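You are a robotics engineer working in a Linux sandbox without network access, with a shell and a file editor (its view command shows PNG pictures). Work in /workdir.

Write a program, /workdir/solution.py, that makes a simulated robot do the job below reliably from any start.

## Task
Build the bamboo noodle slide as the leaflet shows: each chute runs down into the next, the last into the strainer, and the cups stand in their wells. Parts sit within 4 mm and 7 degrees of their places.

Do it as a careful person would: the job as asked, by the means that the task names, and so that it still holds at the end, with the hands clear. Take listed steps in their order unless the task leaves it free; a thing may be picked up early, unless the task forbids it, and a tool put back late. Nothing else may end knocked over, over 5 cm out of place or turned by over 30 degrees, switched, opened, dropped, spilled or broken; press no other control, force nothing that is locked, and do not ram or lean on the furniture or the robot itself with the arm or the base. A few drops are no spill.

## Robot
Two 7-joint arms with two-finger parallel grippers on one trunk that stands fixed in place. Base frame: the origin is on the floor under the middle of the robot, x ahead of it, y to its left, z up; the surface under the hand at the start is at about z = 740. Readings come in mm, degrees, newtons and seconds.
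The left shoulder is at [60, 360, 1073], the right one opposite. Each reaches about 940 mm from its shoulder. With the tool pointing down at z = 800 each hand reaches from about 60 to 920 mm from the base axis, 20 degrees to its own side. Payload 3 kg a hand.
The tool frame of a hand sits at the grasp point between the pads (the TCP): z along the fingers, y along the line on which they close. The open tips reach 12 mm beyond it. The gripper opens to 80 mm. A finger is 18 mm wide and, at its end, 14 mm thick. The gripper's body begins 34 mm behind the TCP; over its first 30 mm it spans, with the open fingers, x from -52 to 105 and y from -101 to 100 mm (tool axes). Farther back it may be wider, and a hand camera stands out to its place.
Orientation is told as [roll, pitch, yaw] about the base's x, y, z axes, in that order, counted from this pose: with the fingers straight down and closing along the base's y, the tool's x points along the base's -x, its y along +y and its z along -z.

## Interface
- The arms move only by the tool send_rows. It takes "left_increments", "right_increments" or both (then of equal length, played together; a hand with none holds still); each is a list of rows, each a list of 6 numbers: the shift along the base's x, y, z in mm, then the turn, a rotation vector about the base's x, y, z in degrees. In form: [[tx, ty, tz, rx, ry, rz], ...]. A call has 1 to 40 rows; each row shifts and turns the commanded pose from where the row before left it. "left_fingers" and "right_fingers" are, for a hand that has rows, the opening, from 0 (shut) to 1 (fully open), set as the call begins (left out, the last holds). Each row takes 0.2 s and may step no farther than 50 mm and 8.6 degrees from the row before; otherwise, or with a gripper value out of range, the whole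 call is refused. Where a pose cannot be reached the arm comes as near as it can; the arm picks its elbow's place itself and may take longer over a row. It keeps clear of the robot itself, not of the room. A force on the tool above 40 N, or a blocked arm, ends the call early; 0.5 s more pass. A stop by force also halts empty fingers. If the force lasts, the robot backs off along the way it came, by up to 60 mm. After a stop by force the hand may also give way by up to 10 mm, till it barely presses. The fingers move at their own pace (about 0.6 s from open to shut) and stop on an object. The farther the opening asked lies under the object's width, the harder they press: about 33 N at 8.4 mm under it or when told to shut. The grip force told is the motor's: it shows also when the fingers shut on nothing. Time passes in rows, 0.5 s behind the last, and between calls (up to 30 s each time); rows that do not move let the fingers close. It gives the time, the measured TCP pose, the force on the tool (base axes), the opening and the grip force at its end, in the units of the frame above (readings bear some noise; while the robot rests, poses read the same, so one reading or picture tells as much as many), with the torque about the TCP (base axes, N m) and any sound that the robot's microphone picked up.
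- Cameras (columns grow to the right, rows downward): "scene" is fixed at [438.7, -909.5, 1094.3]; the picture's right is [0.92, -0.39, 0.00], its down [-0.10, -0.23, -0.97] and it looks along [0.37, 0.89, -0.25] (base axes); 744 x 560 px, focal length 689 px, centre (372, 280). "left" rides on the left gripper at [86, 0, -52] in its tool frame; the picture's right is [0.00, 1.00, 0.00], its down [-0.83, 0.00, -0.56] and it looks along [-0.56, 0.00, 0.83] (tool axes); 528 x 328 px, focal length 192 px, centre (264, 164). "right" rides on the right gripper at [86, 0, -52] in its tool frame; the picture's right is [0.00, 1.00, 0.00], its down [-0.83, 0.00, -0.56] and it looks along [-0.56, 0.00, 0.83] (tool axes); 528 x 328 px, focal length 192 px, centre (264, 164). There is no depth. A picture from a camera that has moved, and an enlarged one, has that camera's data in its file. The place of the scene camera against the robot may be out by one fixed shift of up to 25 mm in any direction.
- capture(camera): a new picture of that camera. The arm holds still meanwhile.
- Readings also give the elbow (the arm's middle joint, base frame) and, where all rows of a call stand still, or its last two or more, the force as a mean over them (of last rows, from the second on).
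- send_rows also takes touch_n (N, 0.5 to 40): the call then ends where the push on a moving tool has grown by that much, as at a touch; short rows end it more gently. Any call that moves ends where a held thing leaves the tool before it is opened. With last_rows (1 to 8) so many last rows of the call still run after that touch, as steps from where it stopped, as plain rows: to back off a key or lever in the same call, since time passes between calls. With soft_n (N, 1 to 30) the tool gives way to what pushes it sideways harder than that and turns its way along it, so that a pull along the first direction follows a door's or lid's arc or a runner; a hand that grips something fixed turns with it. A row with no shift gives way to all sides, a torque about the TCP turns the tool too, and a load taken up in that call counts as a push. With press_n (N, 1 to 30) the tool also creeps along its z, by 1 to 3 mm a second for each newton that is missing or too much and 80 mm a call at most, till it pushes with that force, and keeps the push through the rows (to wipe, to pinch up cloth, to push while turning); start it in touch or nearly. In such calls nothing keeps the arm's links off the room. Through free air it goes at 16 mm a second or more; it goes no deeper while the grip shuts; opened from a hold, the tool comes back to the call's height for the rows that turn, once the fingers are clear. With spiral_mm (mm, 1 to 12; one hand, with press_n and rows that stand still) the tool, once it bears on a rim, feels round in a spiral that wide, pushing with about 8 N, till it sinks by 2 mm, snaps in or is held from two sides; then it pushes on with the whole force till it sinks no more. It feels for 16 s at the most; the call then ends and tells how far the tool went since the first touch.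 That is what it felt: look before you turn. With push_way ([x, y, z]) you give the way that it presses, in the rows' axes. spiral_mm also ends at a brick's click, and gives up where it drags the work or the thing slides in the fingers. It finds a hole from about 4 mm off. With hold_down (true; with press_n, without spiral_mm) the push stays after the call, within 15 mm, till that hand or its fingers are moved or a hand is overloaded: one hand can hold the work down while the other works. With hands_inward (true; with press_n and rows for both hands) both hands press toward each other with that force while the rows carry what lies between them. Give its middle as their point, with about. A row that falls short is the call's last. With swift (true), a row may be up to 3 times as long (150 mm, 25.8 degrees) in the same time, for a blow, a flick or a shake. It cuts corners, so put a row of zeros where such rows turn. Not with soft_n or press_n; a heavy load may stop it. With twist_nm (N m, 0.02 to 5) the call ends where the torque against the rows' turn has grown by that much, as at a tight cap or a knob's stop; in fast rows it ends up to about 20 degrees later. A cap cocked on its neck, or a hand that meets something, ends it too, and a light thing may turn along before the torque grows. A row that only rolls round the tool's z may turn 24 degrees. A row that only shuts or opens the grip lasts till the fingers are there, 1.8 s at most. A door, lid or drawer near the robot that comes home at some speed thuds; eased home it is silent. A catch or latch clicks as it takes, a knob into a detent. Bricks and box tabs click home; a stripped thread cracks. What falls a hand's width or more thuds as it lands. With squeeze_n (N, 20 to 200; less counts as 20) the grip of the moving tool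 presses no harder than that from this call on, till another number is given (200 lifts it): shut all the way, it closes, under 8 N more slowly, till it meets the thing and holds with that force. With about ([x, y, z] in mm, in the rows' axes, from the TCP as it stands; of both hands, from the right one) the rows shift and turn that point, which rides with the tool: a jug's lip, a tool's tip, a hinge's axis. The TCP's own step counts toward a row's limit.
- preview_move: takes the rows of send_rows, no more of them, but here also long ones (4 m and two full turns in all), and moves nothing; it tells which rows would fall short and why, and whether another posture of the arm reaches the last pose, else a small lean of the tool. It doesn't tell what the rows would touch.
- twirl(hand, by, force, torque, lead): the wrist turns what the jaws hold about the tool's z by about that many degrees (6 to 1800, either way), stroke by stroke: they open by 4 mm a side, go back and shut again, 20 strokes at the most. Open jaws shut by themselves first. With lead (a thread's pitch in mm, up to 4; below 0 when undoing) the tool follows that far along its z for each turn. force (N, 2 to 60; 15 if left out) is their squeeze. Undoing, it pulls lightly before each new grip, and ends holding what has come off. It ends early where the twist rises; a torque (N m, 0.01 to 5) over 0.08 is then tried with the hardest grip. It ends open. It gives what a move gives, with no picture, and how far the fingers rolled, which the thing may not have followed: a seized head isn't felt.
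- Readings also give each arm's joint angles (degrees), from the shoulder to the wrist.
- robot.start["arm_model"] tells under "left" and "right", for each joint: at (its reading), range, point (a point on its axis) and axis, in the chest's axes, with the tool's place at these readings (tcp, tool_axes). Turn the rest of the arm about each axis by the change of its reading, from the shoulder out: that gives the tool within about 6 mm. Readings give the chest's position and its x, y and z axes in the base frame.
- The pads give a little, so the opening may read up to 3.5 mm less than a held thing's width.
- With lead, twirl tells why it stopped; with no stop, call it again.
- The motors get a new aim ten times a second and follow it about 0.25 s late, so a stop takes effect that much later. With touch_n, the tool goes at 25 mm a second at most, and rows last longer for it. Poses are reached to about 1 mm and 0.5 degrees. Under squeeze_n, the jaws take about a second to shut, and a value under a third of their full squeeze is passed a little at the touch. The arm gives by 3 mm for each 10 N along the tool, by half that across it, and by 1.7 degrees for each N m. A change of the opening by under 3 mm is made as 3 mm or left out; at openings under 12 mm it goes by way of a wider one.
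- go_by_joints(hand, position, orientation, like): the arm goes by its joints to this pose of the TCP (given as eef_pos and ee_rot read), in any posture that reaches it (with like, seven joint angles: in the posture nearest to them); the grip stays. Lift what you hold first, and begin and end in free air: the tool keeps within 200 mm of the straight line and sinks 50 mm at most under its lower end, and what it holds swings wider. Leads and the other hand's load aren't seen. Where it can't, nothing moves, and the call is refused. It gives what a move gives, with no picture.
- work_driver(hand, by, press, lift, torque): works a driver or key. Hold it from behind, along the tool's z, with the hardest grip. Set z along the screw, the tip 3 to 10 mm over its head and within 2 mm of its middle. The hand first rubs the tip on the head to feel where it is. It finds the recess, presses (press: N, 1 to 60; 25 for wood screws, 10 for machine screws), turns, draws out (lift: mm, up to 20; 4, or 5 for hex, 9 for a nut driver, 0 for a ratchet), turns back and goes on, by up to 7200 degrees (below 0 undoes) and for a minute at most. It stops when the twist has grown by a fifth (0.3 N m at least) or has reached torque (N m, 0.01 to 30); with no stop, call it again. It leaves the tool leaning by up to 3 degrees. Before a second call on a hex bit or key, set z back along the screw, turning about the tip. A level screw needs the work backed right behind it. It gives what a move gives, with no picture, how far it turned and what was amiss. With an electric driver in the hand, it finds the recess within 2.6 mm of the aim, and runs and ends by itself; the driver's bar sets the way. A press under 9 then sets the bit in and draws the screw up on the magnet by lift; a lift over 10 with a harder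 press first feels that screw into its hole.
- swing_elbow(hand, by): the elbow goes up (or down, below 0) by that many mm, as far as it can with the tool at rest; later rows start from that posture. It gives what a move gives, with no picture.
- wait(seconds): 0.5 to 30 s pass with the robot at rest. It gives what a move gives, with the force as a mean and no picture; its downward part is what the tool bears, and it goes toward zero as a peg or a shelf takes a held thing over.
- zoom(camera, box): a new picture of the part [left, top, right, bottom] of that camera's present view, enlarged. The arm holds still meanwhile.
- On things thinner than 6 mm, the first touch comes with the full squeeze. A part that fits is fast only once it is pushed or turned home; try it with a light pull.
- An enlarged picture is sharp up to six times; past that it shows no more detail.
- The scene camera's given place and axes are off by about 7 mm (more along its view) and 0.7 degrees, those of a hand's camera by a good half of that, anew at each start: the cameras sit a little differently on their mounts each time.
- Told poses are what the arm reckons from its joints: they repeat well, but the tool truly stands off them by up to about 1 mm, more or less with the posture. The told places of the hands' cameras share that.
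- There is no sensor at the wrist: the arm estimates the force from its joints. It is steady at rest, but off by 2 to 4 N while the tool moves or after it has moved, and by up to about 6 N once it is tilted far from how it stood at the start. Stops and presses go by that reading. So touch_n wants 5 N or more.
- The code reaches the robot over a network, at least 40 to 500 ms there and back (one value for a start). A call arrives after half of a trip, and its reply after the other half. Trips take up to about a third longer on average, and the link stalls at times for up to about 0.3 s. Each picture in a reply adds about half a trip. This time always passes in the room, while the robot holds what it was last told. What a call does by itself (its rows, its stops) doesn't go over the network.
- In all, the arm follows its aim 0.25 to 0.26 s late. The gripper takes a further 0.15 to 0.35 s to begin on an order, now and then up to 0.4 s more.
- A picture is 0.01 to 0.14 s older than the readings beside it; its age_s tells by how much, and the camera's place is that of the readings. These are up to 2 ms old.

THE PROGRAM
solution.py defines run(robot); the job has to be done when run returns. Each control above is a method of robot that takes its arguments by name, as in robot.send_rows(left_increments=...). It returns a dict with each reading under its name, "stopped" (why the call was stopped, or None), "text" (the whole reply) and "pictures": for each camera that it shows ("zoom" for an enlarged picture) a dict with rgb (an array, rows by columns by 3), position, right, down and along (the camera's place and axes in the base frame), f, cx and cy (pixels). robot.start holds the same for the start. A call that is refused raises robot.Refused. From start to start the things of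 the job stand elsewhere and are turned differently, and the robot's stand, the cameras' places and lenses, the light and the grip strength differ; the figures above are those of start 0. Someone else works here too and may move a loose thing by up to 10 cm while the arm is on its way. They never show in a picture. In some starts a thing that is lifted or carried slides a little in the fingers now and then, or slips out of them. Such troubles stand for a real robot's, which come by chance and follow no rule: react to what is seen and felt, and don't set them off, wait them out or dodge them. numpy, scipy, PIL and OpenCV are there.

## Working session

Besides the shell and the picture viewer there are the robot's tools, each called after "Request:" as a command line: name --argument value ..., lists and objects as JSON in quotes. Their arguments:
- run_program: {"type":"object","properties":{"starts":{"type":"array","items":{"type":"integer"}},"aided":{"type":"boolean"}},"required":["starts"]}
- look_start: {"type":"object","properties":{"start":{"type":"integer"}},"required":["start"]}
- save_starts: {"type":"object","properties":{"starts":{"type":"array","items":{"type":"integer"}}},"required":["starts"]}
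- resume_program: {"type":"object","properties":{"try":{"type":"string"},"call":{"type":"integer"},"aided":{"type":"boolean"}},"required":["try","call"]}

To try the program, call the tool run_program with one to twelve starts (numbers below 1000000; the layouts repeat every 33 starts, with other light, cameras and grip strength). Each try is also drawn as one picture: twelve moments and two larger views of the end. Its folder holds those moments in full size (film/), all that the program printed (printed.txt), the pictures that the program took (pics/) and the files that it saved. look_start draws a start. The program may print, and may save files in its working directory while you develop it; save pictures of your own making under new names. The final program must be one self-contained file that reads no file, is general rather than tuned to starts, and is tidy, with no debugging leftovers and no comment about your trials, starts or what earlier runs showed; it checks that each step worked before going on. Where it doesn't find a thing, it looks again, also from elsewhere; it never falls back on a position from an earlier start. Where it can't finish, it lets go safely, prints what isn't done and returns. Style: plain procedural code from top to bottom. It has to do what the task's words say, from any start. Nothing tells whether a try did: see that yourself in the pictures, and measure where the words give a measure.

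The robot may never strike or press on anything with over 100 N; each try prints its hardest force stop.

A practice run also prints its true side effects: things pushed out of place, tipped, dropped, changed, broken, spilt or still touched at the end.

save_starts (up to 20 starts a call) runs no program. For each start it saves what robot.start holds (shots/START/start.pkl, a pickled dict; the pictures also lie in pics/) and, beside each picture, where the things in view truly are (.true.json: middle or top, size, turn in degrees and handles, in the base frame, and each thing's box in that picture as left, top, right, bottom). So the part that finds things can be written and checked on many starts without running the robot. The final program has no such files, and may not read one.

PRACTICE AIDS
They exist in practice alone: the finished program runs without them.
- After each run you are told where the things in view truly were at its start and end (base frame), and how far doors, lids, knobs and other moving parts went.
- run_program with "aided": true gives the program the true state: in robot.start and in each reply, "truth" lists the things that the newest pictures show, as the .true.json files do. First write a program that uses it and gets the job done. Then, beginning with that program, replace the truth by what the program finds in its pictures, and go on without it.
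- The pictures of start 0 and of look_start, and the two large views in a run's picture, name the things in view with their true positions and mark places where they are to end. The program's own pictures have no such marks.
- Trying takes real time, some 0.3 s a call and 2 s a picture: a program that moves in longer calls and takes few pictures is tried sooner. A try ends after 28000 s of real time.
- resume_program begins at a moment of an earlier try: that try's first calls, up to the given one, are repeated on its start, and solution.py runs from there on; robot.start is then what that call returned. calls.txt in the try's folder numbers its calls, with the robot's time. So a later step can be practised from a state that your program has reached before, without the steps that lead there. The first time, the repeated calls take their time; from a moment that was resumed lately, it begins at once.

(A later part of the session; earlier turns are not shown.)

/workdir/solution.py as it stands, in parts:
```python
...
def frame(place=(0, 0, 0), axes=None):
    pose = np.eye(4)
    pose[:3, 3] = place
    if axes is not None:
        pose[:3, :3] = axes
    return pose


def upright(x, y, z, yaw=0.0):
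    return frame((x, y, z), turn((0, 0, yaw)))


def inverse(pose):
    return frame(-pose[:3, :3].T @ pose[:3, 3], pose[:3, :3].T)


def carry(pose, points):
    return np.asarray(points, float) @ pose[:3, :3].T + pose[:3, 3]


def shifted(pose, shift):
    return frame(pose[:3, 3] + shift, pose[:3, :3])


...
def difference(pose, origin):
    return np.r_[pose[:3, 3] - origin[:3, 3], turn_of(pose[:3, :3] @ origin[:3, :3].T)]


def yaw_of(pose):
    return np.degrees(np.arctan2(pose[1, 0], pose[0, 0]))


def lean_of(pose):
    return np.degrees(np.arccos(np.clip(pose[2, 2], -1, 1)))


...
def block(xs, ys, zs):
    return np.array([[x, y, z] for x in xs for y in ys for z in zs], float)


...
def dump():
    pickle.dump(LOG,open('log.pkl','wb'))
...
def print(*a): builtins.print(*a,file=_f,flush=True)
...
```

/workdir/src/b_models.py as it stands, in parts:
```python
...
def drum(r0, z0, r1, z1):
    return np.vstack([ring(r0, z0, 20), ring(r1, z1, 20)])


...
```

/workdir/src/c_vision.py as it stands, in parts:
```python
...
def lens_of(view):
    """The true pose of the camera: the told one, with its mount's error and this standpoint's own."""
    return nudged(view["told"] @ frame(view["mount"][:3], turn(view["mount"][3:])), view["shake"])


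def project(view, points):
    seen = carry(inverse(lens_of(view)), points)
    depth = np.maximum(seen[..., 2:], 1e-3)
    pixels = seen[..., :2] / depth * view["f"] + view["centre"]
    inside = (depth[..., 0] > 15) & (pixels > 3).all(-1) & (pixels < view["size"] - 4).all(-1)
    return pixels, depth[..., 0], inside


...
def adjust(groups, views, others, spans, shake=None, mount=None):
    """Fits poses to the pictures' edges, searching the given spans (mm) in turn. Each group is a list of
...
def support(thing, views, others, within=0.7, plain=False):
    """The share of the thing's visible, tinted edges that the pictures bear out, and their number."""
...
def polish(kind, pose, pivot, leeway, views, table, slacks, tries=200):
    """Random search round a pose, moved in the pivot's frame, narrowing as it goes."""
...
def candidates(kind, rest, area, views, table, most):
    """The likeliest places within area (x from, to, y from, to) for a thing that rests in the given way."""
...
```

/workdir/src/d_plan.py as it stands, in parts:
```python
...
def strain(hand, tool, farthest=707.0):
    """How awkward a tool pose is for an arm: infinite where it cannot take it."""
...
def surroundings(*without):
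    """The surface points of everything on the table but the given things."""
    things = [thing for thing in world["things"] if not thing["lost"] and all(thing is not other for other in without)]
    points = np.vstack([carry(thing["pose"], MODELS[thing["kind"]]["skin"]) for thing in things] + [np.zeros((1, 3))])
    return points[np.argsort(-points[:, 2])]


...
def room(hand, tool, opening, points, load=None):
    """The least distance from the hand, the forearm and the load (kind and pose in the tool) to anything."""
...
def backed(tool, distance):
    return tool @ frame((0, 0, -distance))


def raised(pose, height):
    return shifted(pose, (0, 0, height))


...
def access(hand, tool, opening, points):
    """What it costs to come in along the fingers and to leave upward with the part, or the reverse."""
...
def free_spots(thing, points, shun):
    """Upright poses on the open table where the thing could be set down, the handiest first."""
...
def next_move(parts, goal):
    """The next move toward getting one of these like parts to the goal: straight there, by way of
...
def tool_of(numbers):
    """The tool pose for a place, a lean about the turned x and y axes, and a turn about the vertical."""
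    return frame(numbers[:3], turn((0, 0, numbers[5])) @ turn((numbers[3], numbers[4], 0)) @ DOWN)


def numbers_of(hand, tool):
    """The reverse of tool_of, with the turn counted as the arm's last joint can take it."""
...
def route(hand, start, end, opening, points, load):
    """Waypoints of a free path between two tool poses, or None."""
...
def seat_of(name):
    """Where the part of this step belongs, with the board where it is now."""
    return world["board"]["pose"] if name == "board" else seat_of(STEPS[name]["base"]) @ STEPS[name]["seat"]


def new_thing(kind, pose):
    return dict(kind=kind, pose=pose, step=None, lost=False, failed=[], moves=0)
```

```bash
cd /workdir && cat > src/e_act.py <<'EOF'


# ---------------------------------------------------------------- moving

STILL = [0.0] * 6


def tool_now(hand):
    reading = world["reading"]
    axes = Rotation.from_euler("xyz", reading[hand + "_ee_rot"], degrees=True).as_matrix()
    return frame(reading[hand + "_eef_pos"], axes @ DOWN)


def opening_now(hand):
    return world["reading"][hand + "_opening"]


def send(hand, rows, **options):
    """Plays rows on one arm; False if something stopped them."""
    for first in range(0, len(rows), 40):
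        world["reading"] = world["robot"].send_rows(**{hand + "_increments": rows[first:first + 40]}, **options)
        if world["reading"]["stopped"]:
            return False
    return True


def rows_between(a, b, pace):
    count = max(1, int(np.ceil(max(np.linalg.norm(b[:3] - a[:3]) / pace,
                                   (np.linalg.norm(b[3:5] - a[3:5]) + abs(b[5] - a[5])) / min(7.5, pace / 2)))))
    poses = [tool_of(a + (b - a) * k / count) for k in range(count + 1)]
    return [difference(after, before).tolist() for before, after in zip(poses, poses[1:])]


def glide(hand, tool, pace=15.0, **options):
    """A short straight move from where the tool is."""
    a, b = numbers_of(hand, tool_now(hand)), numbers_of(hand, tool)
    b[5] = a[5] + (b[5] - a[5] + 180) % 360 - 180
    return send(hand, rows_between(a, b, pace) + [STILL] * ("touch_n" not in options), **options)


def is_at(hand, tool, shift, angle):
    off = difference(tool_now(hand), tool)
    return np.linalg.norm(off[:3]) < shift and np.linalg.norm(off[3:]) < angle


def settle(hand, tool):
    """Goes to a pose close by and takes out what is left of the error."""
    for _ in range(3):
        if is_at(hand, tool, 0.35, 0.25) or not glide(hand, tool):
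            break
    return is_at(hand, tool, 1.5, 1.0)


def set_fingers(hand, opening):
    send(hand, [STILL], **{hand + "_fingers": opening / 80})


def travel(hand, tool, load=None):
    """Goes to a pose by a free path, with the other arm out of the way."""
    other = HANDS[hand == "left"]
    if not is_at(other, parking(other), 30, 400) and not is_at(hand, parking(hand), 30, 400) and tool is not parking(hand):
        park(other)
    held = None if load is None else (load["kind"], load["hold"])
    path = route(hand, tool_now(hand), tool, opening_now(hand), surroundings(load), held)
    if path is None:
        return False
    rows = [row for a, b in zip(path, path[1:]) for row in rows_between(a, b, 38 if load is None else 30) + [STILL]]
    return send(hand, rows + [STILL]) and is_at(hand, tool, 8, 4)


PARKING = {hand: tool_of(np.array([430, 440 * SIDE[hand], 1120, 0, 0, 0.0])) for hand in HANDS}


def parking(hand):
    return PARKING[hand]


def park(hand):
    return is_at(hand, parking(hand), 30, 400) or travel(hand, parking(hand))


# ---------------------------------------------------------------- looking

SHAKE = np.array([0.3, 0.3, 0.3, 0.05, 0.05, 0.05])
STANDING = np.array([4, 4, 0.6, 0.15, 0.15, 6])
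LOOKOUTS = [("left", (700, 330, 1070, 0, 0, 0)), ("left", (590, 90, 1070, 0, 0, 35)),
            ("left", (720, 290, 1080, -4, -14, -75)), ("left", (750, 200, 1070, 0, 30, -180)),
            ("right", (600, -110, 1030, 0, 0, -25)), ("right", (640, -330, 1040, 0, 0, 0)),
            ("right", (700, -330, 1030, 0, 0, 80)), ("right", (750, -220, 1020, 0, 30, 180))]


def look(hand, *subjects):
    """A whole picture from the hand's camera, and an enlarged one of each set of points."""
    robot, shake = world["robot"], np.zeros(6)

    def view_from(reply):
        picture = next(iter(reply["pictures"].values()))
        return view_of(picture, hand, tool_now(hand), opening_now(hand), world["mounts"][hand], shake)

    views = [view_from(robot.capture(camera=hand))]
    size = views[0]["size"]
    for points in subjects:
        pixels, _, inside = project(views[0], points)
        if inside.sum() >= 3:
            low, high = pixels[inside].min(0) - 5, pixels[inside].max(0) + 5
            half = size * np.clip(((high - low) / size).max(), 1 / 6, 1) / 2
            middle = np.clip((low + high) / 2, half, size - half)
            if half[0] < 0.42 * size[0]:
                views.append(view_from(robot.zoom(camera=hand, box=np.r_[middle - half, middle + half].tolist())))
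    return views


def skin_of(thing):
    return carry(thing["pose"], MODELS[thing["kind"]]["skin"])


def middle_of(thing):
    return carry(thing["pose"], MODELS[thing["kind"]]["middle"])


def present():
    return [thing for thing in world["things"] if not thing["lost"]]


def assembly():
    """The board and what is built on it, as one group to fit."""
    built = [thing for thing in present() if thing["step"] is not None]
    return built, frame(world["board"]["pose"][:3, 3]), np.array([3, 3, 0.7, 0.1, 0.1, 1])


def fit_standing(thing, views):
    """Fits a loose thing on the table; a post also by the way its square peg is turned."""
    adjust([([thing], frame(thing["pose"][:3, 3]), STANDING)], views, present(), (4, 3, 2, 1.5, 1, 1))
    if thing["kind"] in POSTS and lean_of(thing["pose"]) < 10:
        others, trials = [other for other in present() if other is not thing], []
        for yaw in range(0, 90, 15):
            trial = dict(thing, pose=thing["pose"] @ upright(0, 0, 0, yaw))
            adjust([([trial], frame(trial["pose"][:3, 3]), np.array([0.3, 0.3, 0.2, 0.03, 0.03, 10]))], views, others,
                   (1.5, 1.2, 1, 0.8, 0.6, 0.5))
            share, count = support(trial, views, others, 0.3, True)
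            trials.append((share + 0.005 * (yaw == 0), trial["pose"]))
        best = max(trials, key=lambda entry: entry[0])[1]
        thing["pose"] = best @ upright(0, 0, 0, -90 * round((yaw_of(best) - yaw_of(thing["pose"])) / 90))
    return support(thing, views, present())


def overlaps(thing, others):
    bodies = [(thing["pose"], body) for body in MODELS[thing["kind"]]["solids"]]
    points = np.vstack([skin_of(other) for other in others] + [np.zeros((1, 3))])
    return gap(bodies, points[np.argsort(-points[:, 2])], False) < -2.5


def identify(views, area):
    """Looks in the pictures for every lost thing, and puts those that it finds back on the map."""
    wides = [view for view in views if view["f"] < 1.1 * min(other["f"] for other in views)]
    finds = []
    for kind in {thing["kind"] for thing in world["things"] if thing["lost"]}:
        for pose, score in candidates(kind, np.eye(4), area, wides, world["table"], 2 * PARTS.get(kind, 1) + 3):
            trial = new_thing(kind, pose)
            adjust([([trial], frame(pose[:3, 3]), STANDING * (2, 2, 0.1, 0.1, 0.1, 1))], wides, present(), (3, 2, 1.5))
            share, count = support(trial, wides, present(), 1.5 if kind == "leaflet" else 0.7)
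            if score > 0.5 and share > 0.4 and count > 30:
                finds.append((score + share, trial))
    for _, trial in sorted(finds, key=lambda entry: -entry[0]):
        lost = [thing for thing in world["things"] if thing["lost"] and thing["kind"] == trial["kind"]]
        if lost and not overlaps(trial, present()):
            thing = min(lost, key=lambda thing: np.linalg.norm(thing["pose"][:3, 3] - trial["pose"][:3, 3]))
            thing.update(pose=trial["pose"], lost=False, step=None, failed=[])
            if thing["kind"] in PARTS:
                fit_standing(thing, views)


def lookout(hand, numbers, *subjects):
    """Takes pictures from a standpoint over the table, raised as far as it takes to be clear."""
    for rise in range(0, 240, 30):
        tool = tool_of(np.array(numbers, float) + (-rise / 2, 0, rise, 0, 0, 0))
        if strain(hand, tool) < np.inf and room(hand, tool, 80, surroundings()) >= AMPLE:
            return look(hand, *subjects) if travel(hand, tool) else []
    return []


def survey():
    """Finds the board, calibrates the hand cameras on it, and finds the parts and the leaflet."""
    views, area = [], (540, 1100, -520, 560)
    middle, sides = block((680, 880), (-190, 170), [760]), block((700, 960), (170, 420), (780, 930))
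    for hand in HANDS:
        here = tool_now(hand)
        glide(hand, raised(here, max(0, 1090 - here[2, 3])), 30)
    for hand in HANDS:
        for numbers in (numbers for side, numbers in LOOKOUTS if side == hand):
            views += lookout(hand, numbers, *([middle, sides] if hand == "left" else [middle]))
        park(hand)
    wides = [view for view in views if view["f"] < 1.1 * min(other["f"] for other in views)]
    for pose, _ in candidates("board", np.eye(4), (600, 1000, -300, 300), wides, world["table"], 3)[:2]:
        board = dict(new_thing("board", pose), step="board")
        for values in list(world["mounts"].values()) + [view["shake"] for view in views]:
            values[:] = 0
        adjust([([board], frame(pose[:3, 3]), np.array([20, 20, 0.4, 0.01, 0.01, 5]))], views, [],
               (10, 10, 8, 6, 5, 4, 3, 2, 1.5, 1, 1), SHAKE, np.array([4, 4, 4, 0.5, 0.5, 0.5]))
        if support(board, views, [])[0] > 0.6:
            world.update(board=board, table=board["pose"][2, 3], things=[board])
            for kind, count in dict(PARTS, leaflet=1).items():
                world["things"] += [dict(new_thing(kind, np.eye(4)), lost=True) for _ in range(count)]
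            identify(views, area)
            return True
    return False


def search(first):
    """Looks over the table for lost things, beginning with the given hand."""
    views = []
    for hand in (first, HANDS[first == "left"]):
        set_fingers(hand, 80)
        for numbers in (numbers for side, numbers in LOOKOUTS[::-1] if side == hand):
            views += lookout(hand, numbers)
            if views:
                adjust([assembly()], views[-1:], present(), (3, 2, 1), SHAKE)
                check_map(views[-1:])
            if len(views) > 1:
                identify(views, (540, 1100, -520, 560))
            if len(present()) == len(world["things"]):
                return
        park(hand)


def check_map(views):
    """Marks loose things near the camera as lost if they are not where they were. True if all is as it was."""
    eye, unchanged = lens_of(views[0])[:3, 3], True
    for thing in present():
        if thing["step"] is None and thing["kind"] in PARTS and "hold" not in thing and np.linalg.norm(middle_of(thing) - eye) < 420:
            share, count = support(thing, views[:1], present(), 1.6)
            if count >= 40 and share < 0.45:
                thing["lost"], unchanged = True, False
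    return unchanged


# ---------------------------------------------------------------- taking and placing

IN_HAND = np.array([2.0, 0.5, 2.0, 1.0, 3.0, 1.0])


def is_holding(hand, grip):
    return abs(opening_now(hand) - grip["width"]) < max(2.2, 0.12 * grip["width"])


def take(move):
    """Goes to the part, looks at it again, grips it and lifts it clear."""
    hand, thing, grip = move["hand"], move["thing"], move["grip"]
    set_fingers(hand, grip["opening"])
    if not travel(hand, backed(thing["pose"] @ grip["tool"], STANDOFF)):
        thing["failed"].append((hand, grip))
        return False
    views, expected = look(hand, skin_of(thing)), thing["pose"]
    share, count = fit_standing(thing, views)
    if share < 0.45 or count < 30:
        thing.update(pose=expected, lost=True)
    if not check_map(views) or thing["lost"]:
        return False
    if not MODELS[thing["kind"]]["symmetry"]:
        thing["pose"] = thing["pose"] @ upright(0, 0, 0, yaw_of(expected) - yaw_of(thing["pose"]))
    off = difference(thing["pose"], expected)
    tool = thing["pose"] @ grip["tool"]
    if np.linalg.norm(off[:3]) > 4 or abs(off[5]) > 5 or room(hand, tool, grip["opening"], surroundings(thing)) < 1:
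        return False
    if not (settle(hand, backed(tool, STANDOFF - 12)) and glide(hand, tool, 5, touch_n=9) and settle(hand, tool)):
        thing["failed"].append((hand, grip))
        glide(hand, backed(tool_now(hand), STANDOFF))
        return False
    set_fingers(hand, 0)
    thing["hold"] = inverse(tool_now(hand)) @ thing["pose"]
    if is_holding(hand, grip) and glide(hand, raised(tool_now(hand), HOVER + 8), 8) and is_holding(hand, grip):
        return True
    if is_holding(hand, grip):
        glide(hand, tool, 4, touch_n=6)
    let_go(move)
    thing["lost"] = True
    return False


def let_go(move):
    hand, thing = move["hand"], move["thing"]
    thing["pose"] = tool_now(hand) @ thing.pop("hold")
    set_fingers(hand, move["grip"]["opening"])
    glide(hand, backed(tool_now(hand), STANDOFF), 9)


def measure_held(move, on_assembly):
    """Measures how the part sits in the fingers, and in the same pictures where the assembly is."""
    hand, thing = move["hand"], move["thing"]
    tool = tool_now(hand)
    thing["pose"] = tool @ thing["hold"]
    foot = carry(thing["pose"], drum(45, -HOVER, 45, 0))
    views = look(hand, foot, *([carry(tool, drum(20, -30, 20, 5))] if thing["kind"] in POSTS else []))
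    groups = [([thing], tool, IN_HAND)] + [assembly()] * on_assembly
    adjust(groups, views, present(), (3, 3, 2, 1.5, 1, 1, 0.7, 0.7))
    share, count = support(thing, views, present())
    if share < 0.6:
        first = thing["pose"]
        thing["pose"] = polish(thing["kind"], first, tool, IN_HAND * 4, views[:1], world["table"], (5, 4, 3, 2, 1.5, 1), 700)[0]
        adjust(groups, views, present(), (3, 3, 2, 1.5, 1, 1, 0.7, 0.7))
        if support(thing, views, present())[0] < share + 0.05:
            thing["pose"] = first
        share, count = support(thing, views, present())
    thing["hold"] = inverse(tool) @ thing["pose"]
    return share > 0.4


def nearest_like(goal, thing):
    """Of the poses that are as good as the goal for this part, the one turned most like the part."""
    symmetry = MODELS[thing["kind"]]["symmetry"] or 0.001
    return goal @ upright(0, 0, 0, symmetry * round(yaw_of(inverse(goal) @ thing["pose"]) / symmetry))


def put(move, name):
    """Carries the held part over its place, lines it up by sight and lowers it by touch. True if it went home."""
    hand, thing = move["hand"], move["thing"]
    if not travel(hand, raised(move["goal"], HOVER) @ inverse(thing["hold"]), thing):
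        return False
    for offset in ((0, 0), (0, 0), (1.8, 0), (-1.8, 0), (0, 1.8), (0, -1.8)):
        for _ in range(3):
            if not is_holding(hand, move["grip"]):
                return False
            measure_held(move, move["final"])
            goal = shifted(nearest_like(seat_of(name) if move["final"] else move["goal"], thing), (*offset, 0))
            tool = goal @ inverse(thing["hold"])
            lined_up = is_at(hand, raised(tool, HOVER), 3, 1.5)
            if strain(hand, tool, 714) == np.inf or room(hand, tool, move["grip"]["width"], surroundings(thing)) < 0:
                return False
            if not settle(hand, raised(tool, HOVER if not lined_up else PEG + 4)):
                return False
            if lined_up:
                break
        glide(hand, raised(tool, -3), 2.2, touch_n=7)
        if not is_holding(hand, move["grip"]):
            return False
        if (tool_now(hand) @ thing["hold"])[2, 3] - goal[2, 3] < 3.5:
            return True
        glide(hand, raised(tool, HOVER), 6)
    return False


def check_seat(name, thing, views):
    """Whether the pictures show the part sitting in its place."""
    thing["step"] = None
    thing["pose"] = nearest_like(seat_of(name), thing)
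    adjust([([thing], frame(thing["pose"][:3, 3]), np.array([2, 2, 2, 1, 1, 2])), assembly()], views, present(),
           (4, 3, 2, 1.5, 1, 1))
    share, count = support(thing, views, present())
    off = difference(thing["pose"], nearest_like(seat_of(name), thing))
    seated = share > 0.45 and count > 30 and np.linalg.norm(off[:3]) < 3 and np.linalg.norm(off[3:]) < 5
    if seated:
        thing["step"] = name
    return seated


def carry_out(move, name):
    """Makes one move: takes a part and puts it into its place or onto the table."""
    hand, thing = move["hand"], move["thing"]
    if not take(move):
        return
    thing["moves"] += 1
    if not put(move, name):
        thing["failed"].append((hand, move["grip"]))
        if is_holding(hand, move["grip"]):
            move = dict(move, final=False, goal=thing["pose"])
            set_down(move)
        else:
            thing.pop("hold")
            thing["lost"] = True
            return
    let_go(move)
    views = look(hand, skin_of(thing))
    if not (move["final"] and check_seat(name, thing, views)):
        thing["lost"] = move["final"] or fit_standing(thing, views)[0] < 0.45
    check_map(views)


def set_down(move):
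    """Puts a part that cannot be placed as it is held back on the table."""
    hand, thing = move["hand"], move["thing"]
    points = surroundings(thing)
    for spot in free_spots(thing, points, ()):
        for yaw in range(0, 360, 45) if MODELS[thing["kind"]]["symmetry"] < 360 else (0,):
            goal = spot @ upright(0, 0, 0, yaw)
            if access(hand, goal @ inverse(thing["hold"]), move["grip"]["opening"], points) < 3:
                if put(dict(move, goal=goal), None) or not is_holding(hand, move["grip"]):
                    return


def install(name):
    """Works on one step of the leaflet until its part is in place or no way is left."""
    step, hand = STEPS[name], "left"
    for _ in range(12):
        if any(thing["step"] == name for thing in present()):
            break
        if any(thing["lost"] and not thing.get("sought") for thing in world["things"]):
            search(hand)
            for thing in world["things"]:
                thing["sought"] = thing["lost"]
        parts = [thing for thing in present() if thing["kind"] == step["kind"] and thing["step"] is None]
        move = next_move(parts, seat_of(name)) if parts else dict(cost=np.inf)
        if move["cost"] == np.inf:
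            break
        hand = move["hand"]
        park(HANDS[hand == "left"])
        carry_out(move, name)


def run(robot):
    chest = np.array(robot.start["chest position"])
    world.update(robot=robot, reading=robot.start, things=[], board=None, table=740.0,
                 mounts={hand: np.zeros(6) for hand in HANDS},
                 shoulders={hand: chest + robot.start["arm_model"][hand]["point"][0] for hand in HANDS})
    if survey() or survey():
        for name, step in STEPS.items():
            if any(thing["step"] == step["base"] for thing in present()):
                install(name)
    for hand in HANDS:
        park(hand)
    missing = [name for name in STEPS if not any(thing["step"] == name for thing in present())]
    print("Not done: " + ", ".join(missing) if missing else "The noodle slide is built.")
EOF
python3 - <<'EOF'
s=open('/workdir/src/e_act.py').read()
s=s.replace('''    """Goes to a pose by a free path, with the other arm out of the way."""
    other = HANDS[hand == "left"]
    if not is_at(other, parking(other), 30, 400) and not is_at(hand, parking(hand), 30, 400) and tool is not parking(hand):
        park(other)
''','''    """Goes to a pose by a free path."""
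''')
a=s.index("PARKING = "); b=s.index("# ---------------------------------------------------------------- looking")
s=s[:a]+'''def park(hand):
    """Takes an arm back to its own side, out of the other one's way."""
    tool = tool_of(np.array([430, 440 * SIDE[hand], 1120, 0, 0, 0.0]))
    return is_at(hand, tool, 30, 30) or travel(hand, tool)


'''+s[b:]
s=s.replace('''        glide(hand, raised(here, max(0, 1090 - here[2, 3])), 30)
''','''        glide(hand, raised(here, max(0, 1090 - here[2, 3])), 30)
    park("right")
''')
open('/workdir/src/e_act.py','w').write(s)
EOF
cat > src/z_debug.py <<'EOF'


# ---- debug layer (development only)
import builtins, pickle, time, traceback, functools
np.set_printoptions(suppress=True, linewidth=200, precision=1)
_f = open('out.txt', 'w'); _depth = [0]; _n = [0]; _t0 = time.time()
def log(*a): builtins.print('%5.0f' % world.get('reading', {}).get('time', 0), ' ' * _depth[0], *a, file=_f, flush=True)
def _short(a):
    if isinstance(a, dict) and 'grip' in a:
        g = a['grip']; return '<%s %s w%d lean%d hd%d final=%s cost%.1f at %s goal %s>' % (a['hand'], a['thing']['kind'], g['width'], np.degrees(np.arccos(min(1, -g['tool'][2, 2]))), g['heading'], a.get('final'), a['cost'], _short(a['thing']['pose']), _short(a['goal']))
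    if isinstance(a, dict) and 'kind' in a and 'pose' in a: return '<%s %s>' % (a['kind'], _short(a['pose']))
    if isinstance(a, np.ndarray) and a.shape == (4, 4): return '(%.1f,%.1f,%.1f|y%.1f l%.1f)' % (*a[:3, 3], yaw_of(a), lean_of(a))
    if isinstance(a, list): return '[%d]' % len(a)
    if isinstance(a, tuple): return '(' + ','.join(_short(x) for x in a) + ')'
    if isinstance(a, (float, np.floating)): return '%.2f' % a
    return str(a)[:60]
def _wrap(name, before=True, after=None):
    fn = globals()[name]
    @functools.wraps(fn)
    def w(*a, **k):
        if before: log(name, *[_short(x) for x in a])
        _depth[0] += 1; t = time.process_time()
        try: r = fn(*a, **k)
        finally: _depth[0] -= 1
        t = time.process_time() - t
        if after: after(r, *a, **k)
        elif not before or (r is not None and r is not True): log(name, '->', _short(r), *([] if before else [_short(x) for x in a]), 'cpu %.0f' % t if t > 3 else '')
        return r
    globals()[name] = w
class _Robot:
    def __init__(s, r): s.r = r; s.start = r.start; s.calls = 0
    def __getattr__(s, name):
        def f(**k):
            r = getattr(s.r, name)(**k); s.calls += 1
            if name == 'send_rows' and (r['stopped'] or 'touch_n' in k):
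                h = 'left' if 'left_increments' in k else 'right'
                log('  #%d' % s.calls, 'STOP' if r['stopped'] else 'no touch', str(r['stopped'])[:150], r[h + '_eef_pos'], 'F', r[h + '_force'], 'o', r[h + '_opening'])
            if 'sound' in str(r.get('text', '')).lower() and name == 'send_rows': log('  SOUND', [l for l in r['text'].split('\n') if 'sound' in l.lower()])
            if 'truth' in r and name == 'capture': s.truth = r['truth']
            return r
        return f
def _after_look(views, hand, *s):
    _n[0] += 1
    slim = [dict({k: v for k, v in view.items() if k not in ('logs', 'clues')}, jpg=cv2.imencode('.png', view['raw'][..., ::-1])[1], raw=None) for view in views]
    pickle.dump(dict(views=slim, things=[{k: v for k, v in t.items() if k != 'failed'} for t in world['things']], table=world['table'], reading={k: v for k, v in world['reading'].items() if k != 'pictures'}, truth=getattr(world['robot'], 'truth', None)), open('look%03d.pkl' % _n[0], 'wb'))
    log('look%03d' % _n[0], '#%d' % world['robot'].calls, hand, numbers_of(hand, tool_now(hand)), [int(v['f']) for v in views], 'o', opening_now(hand), 'q', np.round(world['reading'][hand + '_joint angles'][3:]))
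_view_of = view_of
def view_of(picture, *a): return dict(_view_of(picture, *a), raw=np.asarray(picture['rgb']))
def _after_held(r, move, on):
    th = move['thing']; d = difference(th['hold'] @ move['grip']['tool'], np.eye(4))
    log('held', r, 'slip(tool)', d, 'pose', _short(th['pose']), 'board', _short(world['board']['pose']), 'sup', _last.get(id(th)))
_last = {}
def _after_support(r, thing, *a, **k): _last[id(thing)] = (round(float(r[0]), 2), r[1])
def _after_travel(r, hand, tool, load=None):
    d = difference(tool_now(hand), tool)
    if not r or np.abs(d).max() > 2: log('travel', r, hand, numbers_of(hand, tool), 'err', d, world['reading'][hand + '_joint angles'])
def _after_map(r, views):
    if not r: log('check_map lost', [(_short(t), _last.get(id(t))) for t in world['things'] if t['lost']])
def _after_identify(r, *a): log('identified', *[_short(t) + ('LOST' if t['lost'] else '') for t in world['things'] if t['step'] in (None, 'board')], world['mounts'])
def _after_seat(r, name, thing, views): log('check_seat', name, r, difference(thing['pose'], nearest_like(seat_of(name), thing)), _last.get(id(thing)))
def _after_fingers(r, hand, o):
    if o == 0: log('closed', opening_now(hand), world['reading'][hand + '_grasp_force'], world['reading'][hand + '_force'])
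def _after_settle(r, hand, tool):
    if not is_at(hand, tool, .6, .4): log('settle', r, difference(tool_now(hand), tool), world['reading'][hand + '_joint angles'])
def _after_route(r, *a):
    if r is None: log('NO ROUTE', a[0], numbers_of(a[0], a[1]), numbers_of(a[0], a[2]))
for _name in ('install', 'carry_out', 'search', 'set_down', 'survey'): _wrap(_name)
for _name in ('fit_standing',): _wrap(_name, False)
def _only_false(name):
    _wrap(name, False, lambda r, *a, **k: None if r else log(name, 'FAILED'))
for _name in ('take', 'put'): _only_false(_name)
for _name, _fn in dict(look=_after_look, measure_held=_after_held, support=_after_support, travel=_after_travel, check_map=_after_map, identify=_after_identify, check_seat=_after_seat, set_fingers=_after_fingers, settle=_after_settle, route=_after_route).items(): _wrap(_name, False, _fn)
_run = run
def run(robot):
    try: _run(_Robot(robot))
    except Exception:
        log(traceback.format_exc()); raise
    log('END real %.0f cpu %.0f' % (time.time() - _t0, time.process_time()))
EOF
cat > build.sh <<'EOF'
#!/bin/bash
# build.sh [debug]
cd /workdir
if [ "$1" = debug ]; then cat src/[0-9a-z]*.py > solution.py; else cat src/[0-9a-y]*.py > solution.py; fi
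python3 -m py_compile solution.py && wc -l solution.py
EOF
chmod +x build.sh; ./build.sh debug; python3 -m pyflakes solution.py 2>&1 | head; df -h /workdir | tail -1
```

```text
1380 solution.py
python3.13: No module named pyflakes
/dev/vda        252G  1.9G   80G   3% /
```

Request:
run_program --starts '[0,3]' --aided true

```text
start 0: the program ran to its end; ended at 961 s after 552 calls; force stops 0; side effects: none; picture: runs/009_start0/film.png
truly, at the start (base frame, mm): noodle slide board middle [754.0, -25.0, 759.0], turned -91.0 degrees; shortest bamboo post middle [783.0, 271.0, 769.0], turned -129.0 degrees; short bamboo post middle [873.0, 291.0, 790.0], turned -63.0 degrees; medium bamboo post middle [823.0, 208.0, 812.0], turned -98.0 degrees; tall bamboo post middle [759.0, 371.0, 833.0], turned -52.0 degrees; tallest bamboo post middle [938.0, 209.0, 855.0], turned -72.0 degrees; bamboo chute middle [591.0, -306.0, 765.0], turned -74.0 degrees; bamboo chute middle [677.0, -309.0, 765.0], turned 85.0 degrees; bamboo chute middle [768.0, -337.0, 765.0], turned -91.0 degrees; bamboo chute middle [887.0, -327.0, 765.0], turned 88.0 degrees; bamboo water spout middle [593.0, -137.0, 773.0], turned -108.0 degrees; wooden tub middle [604.0, 257.0, 762.0], turned -86.0 degrees; red strainer middle [664.0, 415.0, 765.0], turned -91.0 degrees; dipping cup middle [604.0, 148.0, 764.0], turned -95.0 degrees; dipping cup middle [591.0, 70.0, 764.0], turned -92.0 degrees; dipping cup middle [599.0, -4.0, 764.0], turned -93.0 degrees
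truly, at the end (base frame, mm): noodle slide board middle [754.0, -25.0, 759.0], turned -91.0 degrees; shortest bamboo post middle [697.0, -123.0, 791.0], turned -1.0 degrees; short bamboo post middle [768.0, -170.0, 812.0], turned -91.0 degrees; medium bamboo post middle [817.0, -93.0, 834.0], turned -90.0 degrees; tall bamboo post middle [819.0, 27.0, 855.0], turned -90.0 degrees; tallest bamboo post middle [820.0, 127.0, 877.0], turned -91.0 degrees; bamboo chute middle [818.0, -92.0, 915.0], turned -91.0 degrees; bamboo chute middle [697.0, -124.0, 829.0], turned 89.0 degrees; bamboo chute middle [770.0, -169.0, 872.0], turned 179.0 degrees; bamboo chute middle [819.0, 28.0, 958.0], turned -90.0 degrees; bamboo water spout middle [820.0, 113.0, 1009.0], turned -91.0 degrees; wooden tub middle [711.0, -29.0, 776.0], turned -83.0 degrees; red strainer middle [712.0, -28.0, 791.0], turned -91.0 degrees; dipping cup middle [755.0, 92.0, 778.0], turned -96.0 degrees; dipping cup middle [695.0, 59.0, 778.0], turned -92.0 degrees; dipping cup middle [695.0, 128.0, 778.0], turned -123.0 degrees
The noodle slide is built.

start 3: the program ran to its end; ended at 624 s after 394 calls; force stops 0; side effects: none; picture: runs/009_start3/film.png
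truly, at the start (base frame, mm): noodle slide board middle [764.0, -8.0, 759.0], turned -96.0 degrees; shortest bamboo post middle [720.0, 238.0, 769.0], turned -102.0 degrees; short bamboo post middle [739.0, 309.0, 790.0], turned -124.0 degrees; medium bamboo post middle [835.0, 267.0, 812.0], turned -96.0 degrees; tall bamboo post middle [740.0, 376.0, 833.0], turned -104.0 degrees; tallest bamboo post middle [855.0, 338.0, 855.0], turned -49.0 degrees; bamboo chute middle [601.0, -290.0, 765.0], turned -94.0 degrees; bamboo chute middle [684.0, -335.0, 765.0], turned 84.0 degrees; bamboo chute middle [762.0, -305.0, 765.0], turned -99.0 degrees; bamboo chute middle [845.0, -337.0, 765.0], turned 89.0 degrees; bamboo water spout middle [592.0, -137.0, 773.0], turned -101.0 degrees; wooden tub middle [622.0, 260.0, 762.0], turned -90.0 degrees; red strainer middle [626.0, 401.0, 765.0], turned -64.0 degrees; dipping cup middle [598.0, 154.0, 764.0], turned -79.0 degrees; dipping cup middle [590.0, 45.0, 764.0], turned -102.0 degrees; dipping cup middle [588.0, -34.0, 764.0], turned -84.0 degrees
truly, at the end (base frame, mm): noodle slide board middle [764.0, -8.0, 759.0], turned -96.0 degrees; shortest bamboo post middle [697.0, -100.0, 791.0], turned -96.0 degrees; short bamboo post middle [763.0, -153.0, 812.0], turned 173.0 degrees; medium bamboo post middle [820.0, -82.0, 834.0], turned 174.0 degrees; tall bamboo post middle [833.0, 38.0, 855.0], turned -97.0 degrees; tallest bamboo post middle [844.0, 138.0, 877.0], turned -6.0 degrees; bamboo chute middle [765.0, -153.0, 872.0], turned 174.0 degrees; bamboo chute middle [833.0, 39.0, 958.0], turned -96.0 degrees; bamboo chute middle [820.0, -81.0, 915.0], turned -96.0 degrees; bamboo chute middle [697.0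, -101.0, 829.0], turned 83.0 degrees; bamboo water spout middle [843.0, 123.0, 1009.0], turned -97.0 degrees; wooden tub middle [722.0, -8.0, 776.0], turned -95.0 degrees; red strainer middle [722.0, -7.0, 791.0], turned -71.0 degrees; dipping cup middle [713.0, 82.0, 778.0], turned -86.0 degrees; dipping cup middle [721.0, 150.0, 778.0], turned -124.0 degrees; dipping cup middle [777.0, 110.0, 778.0], turned -90.0 degrees
The noodle slide is built.
```

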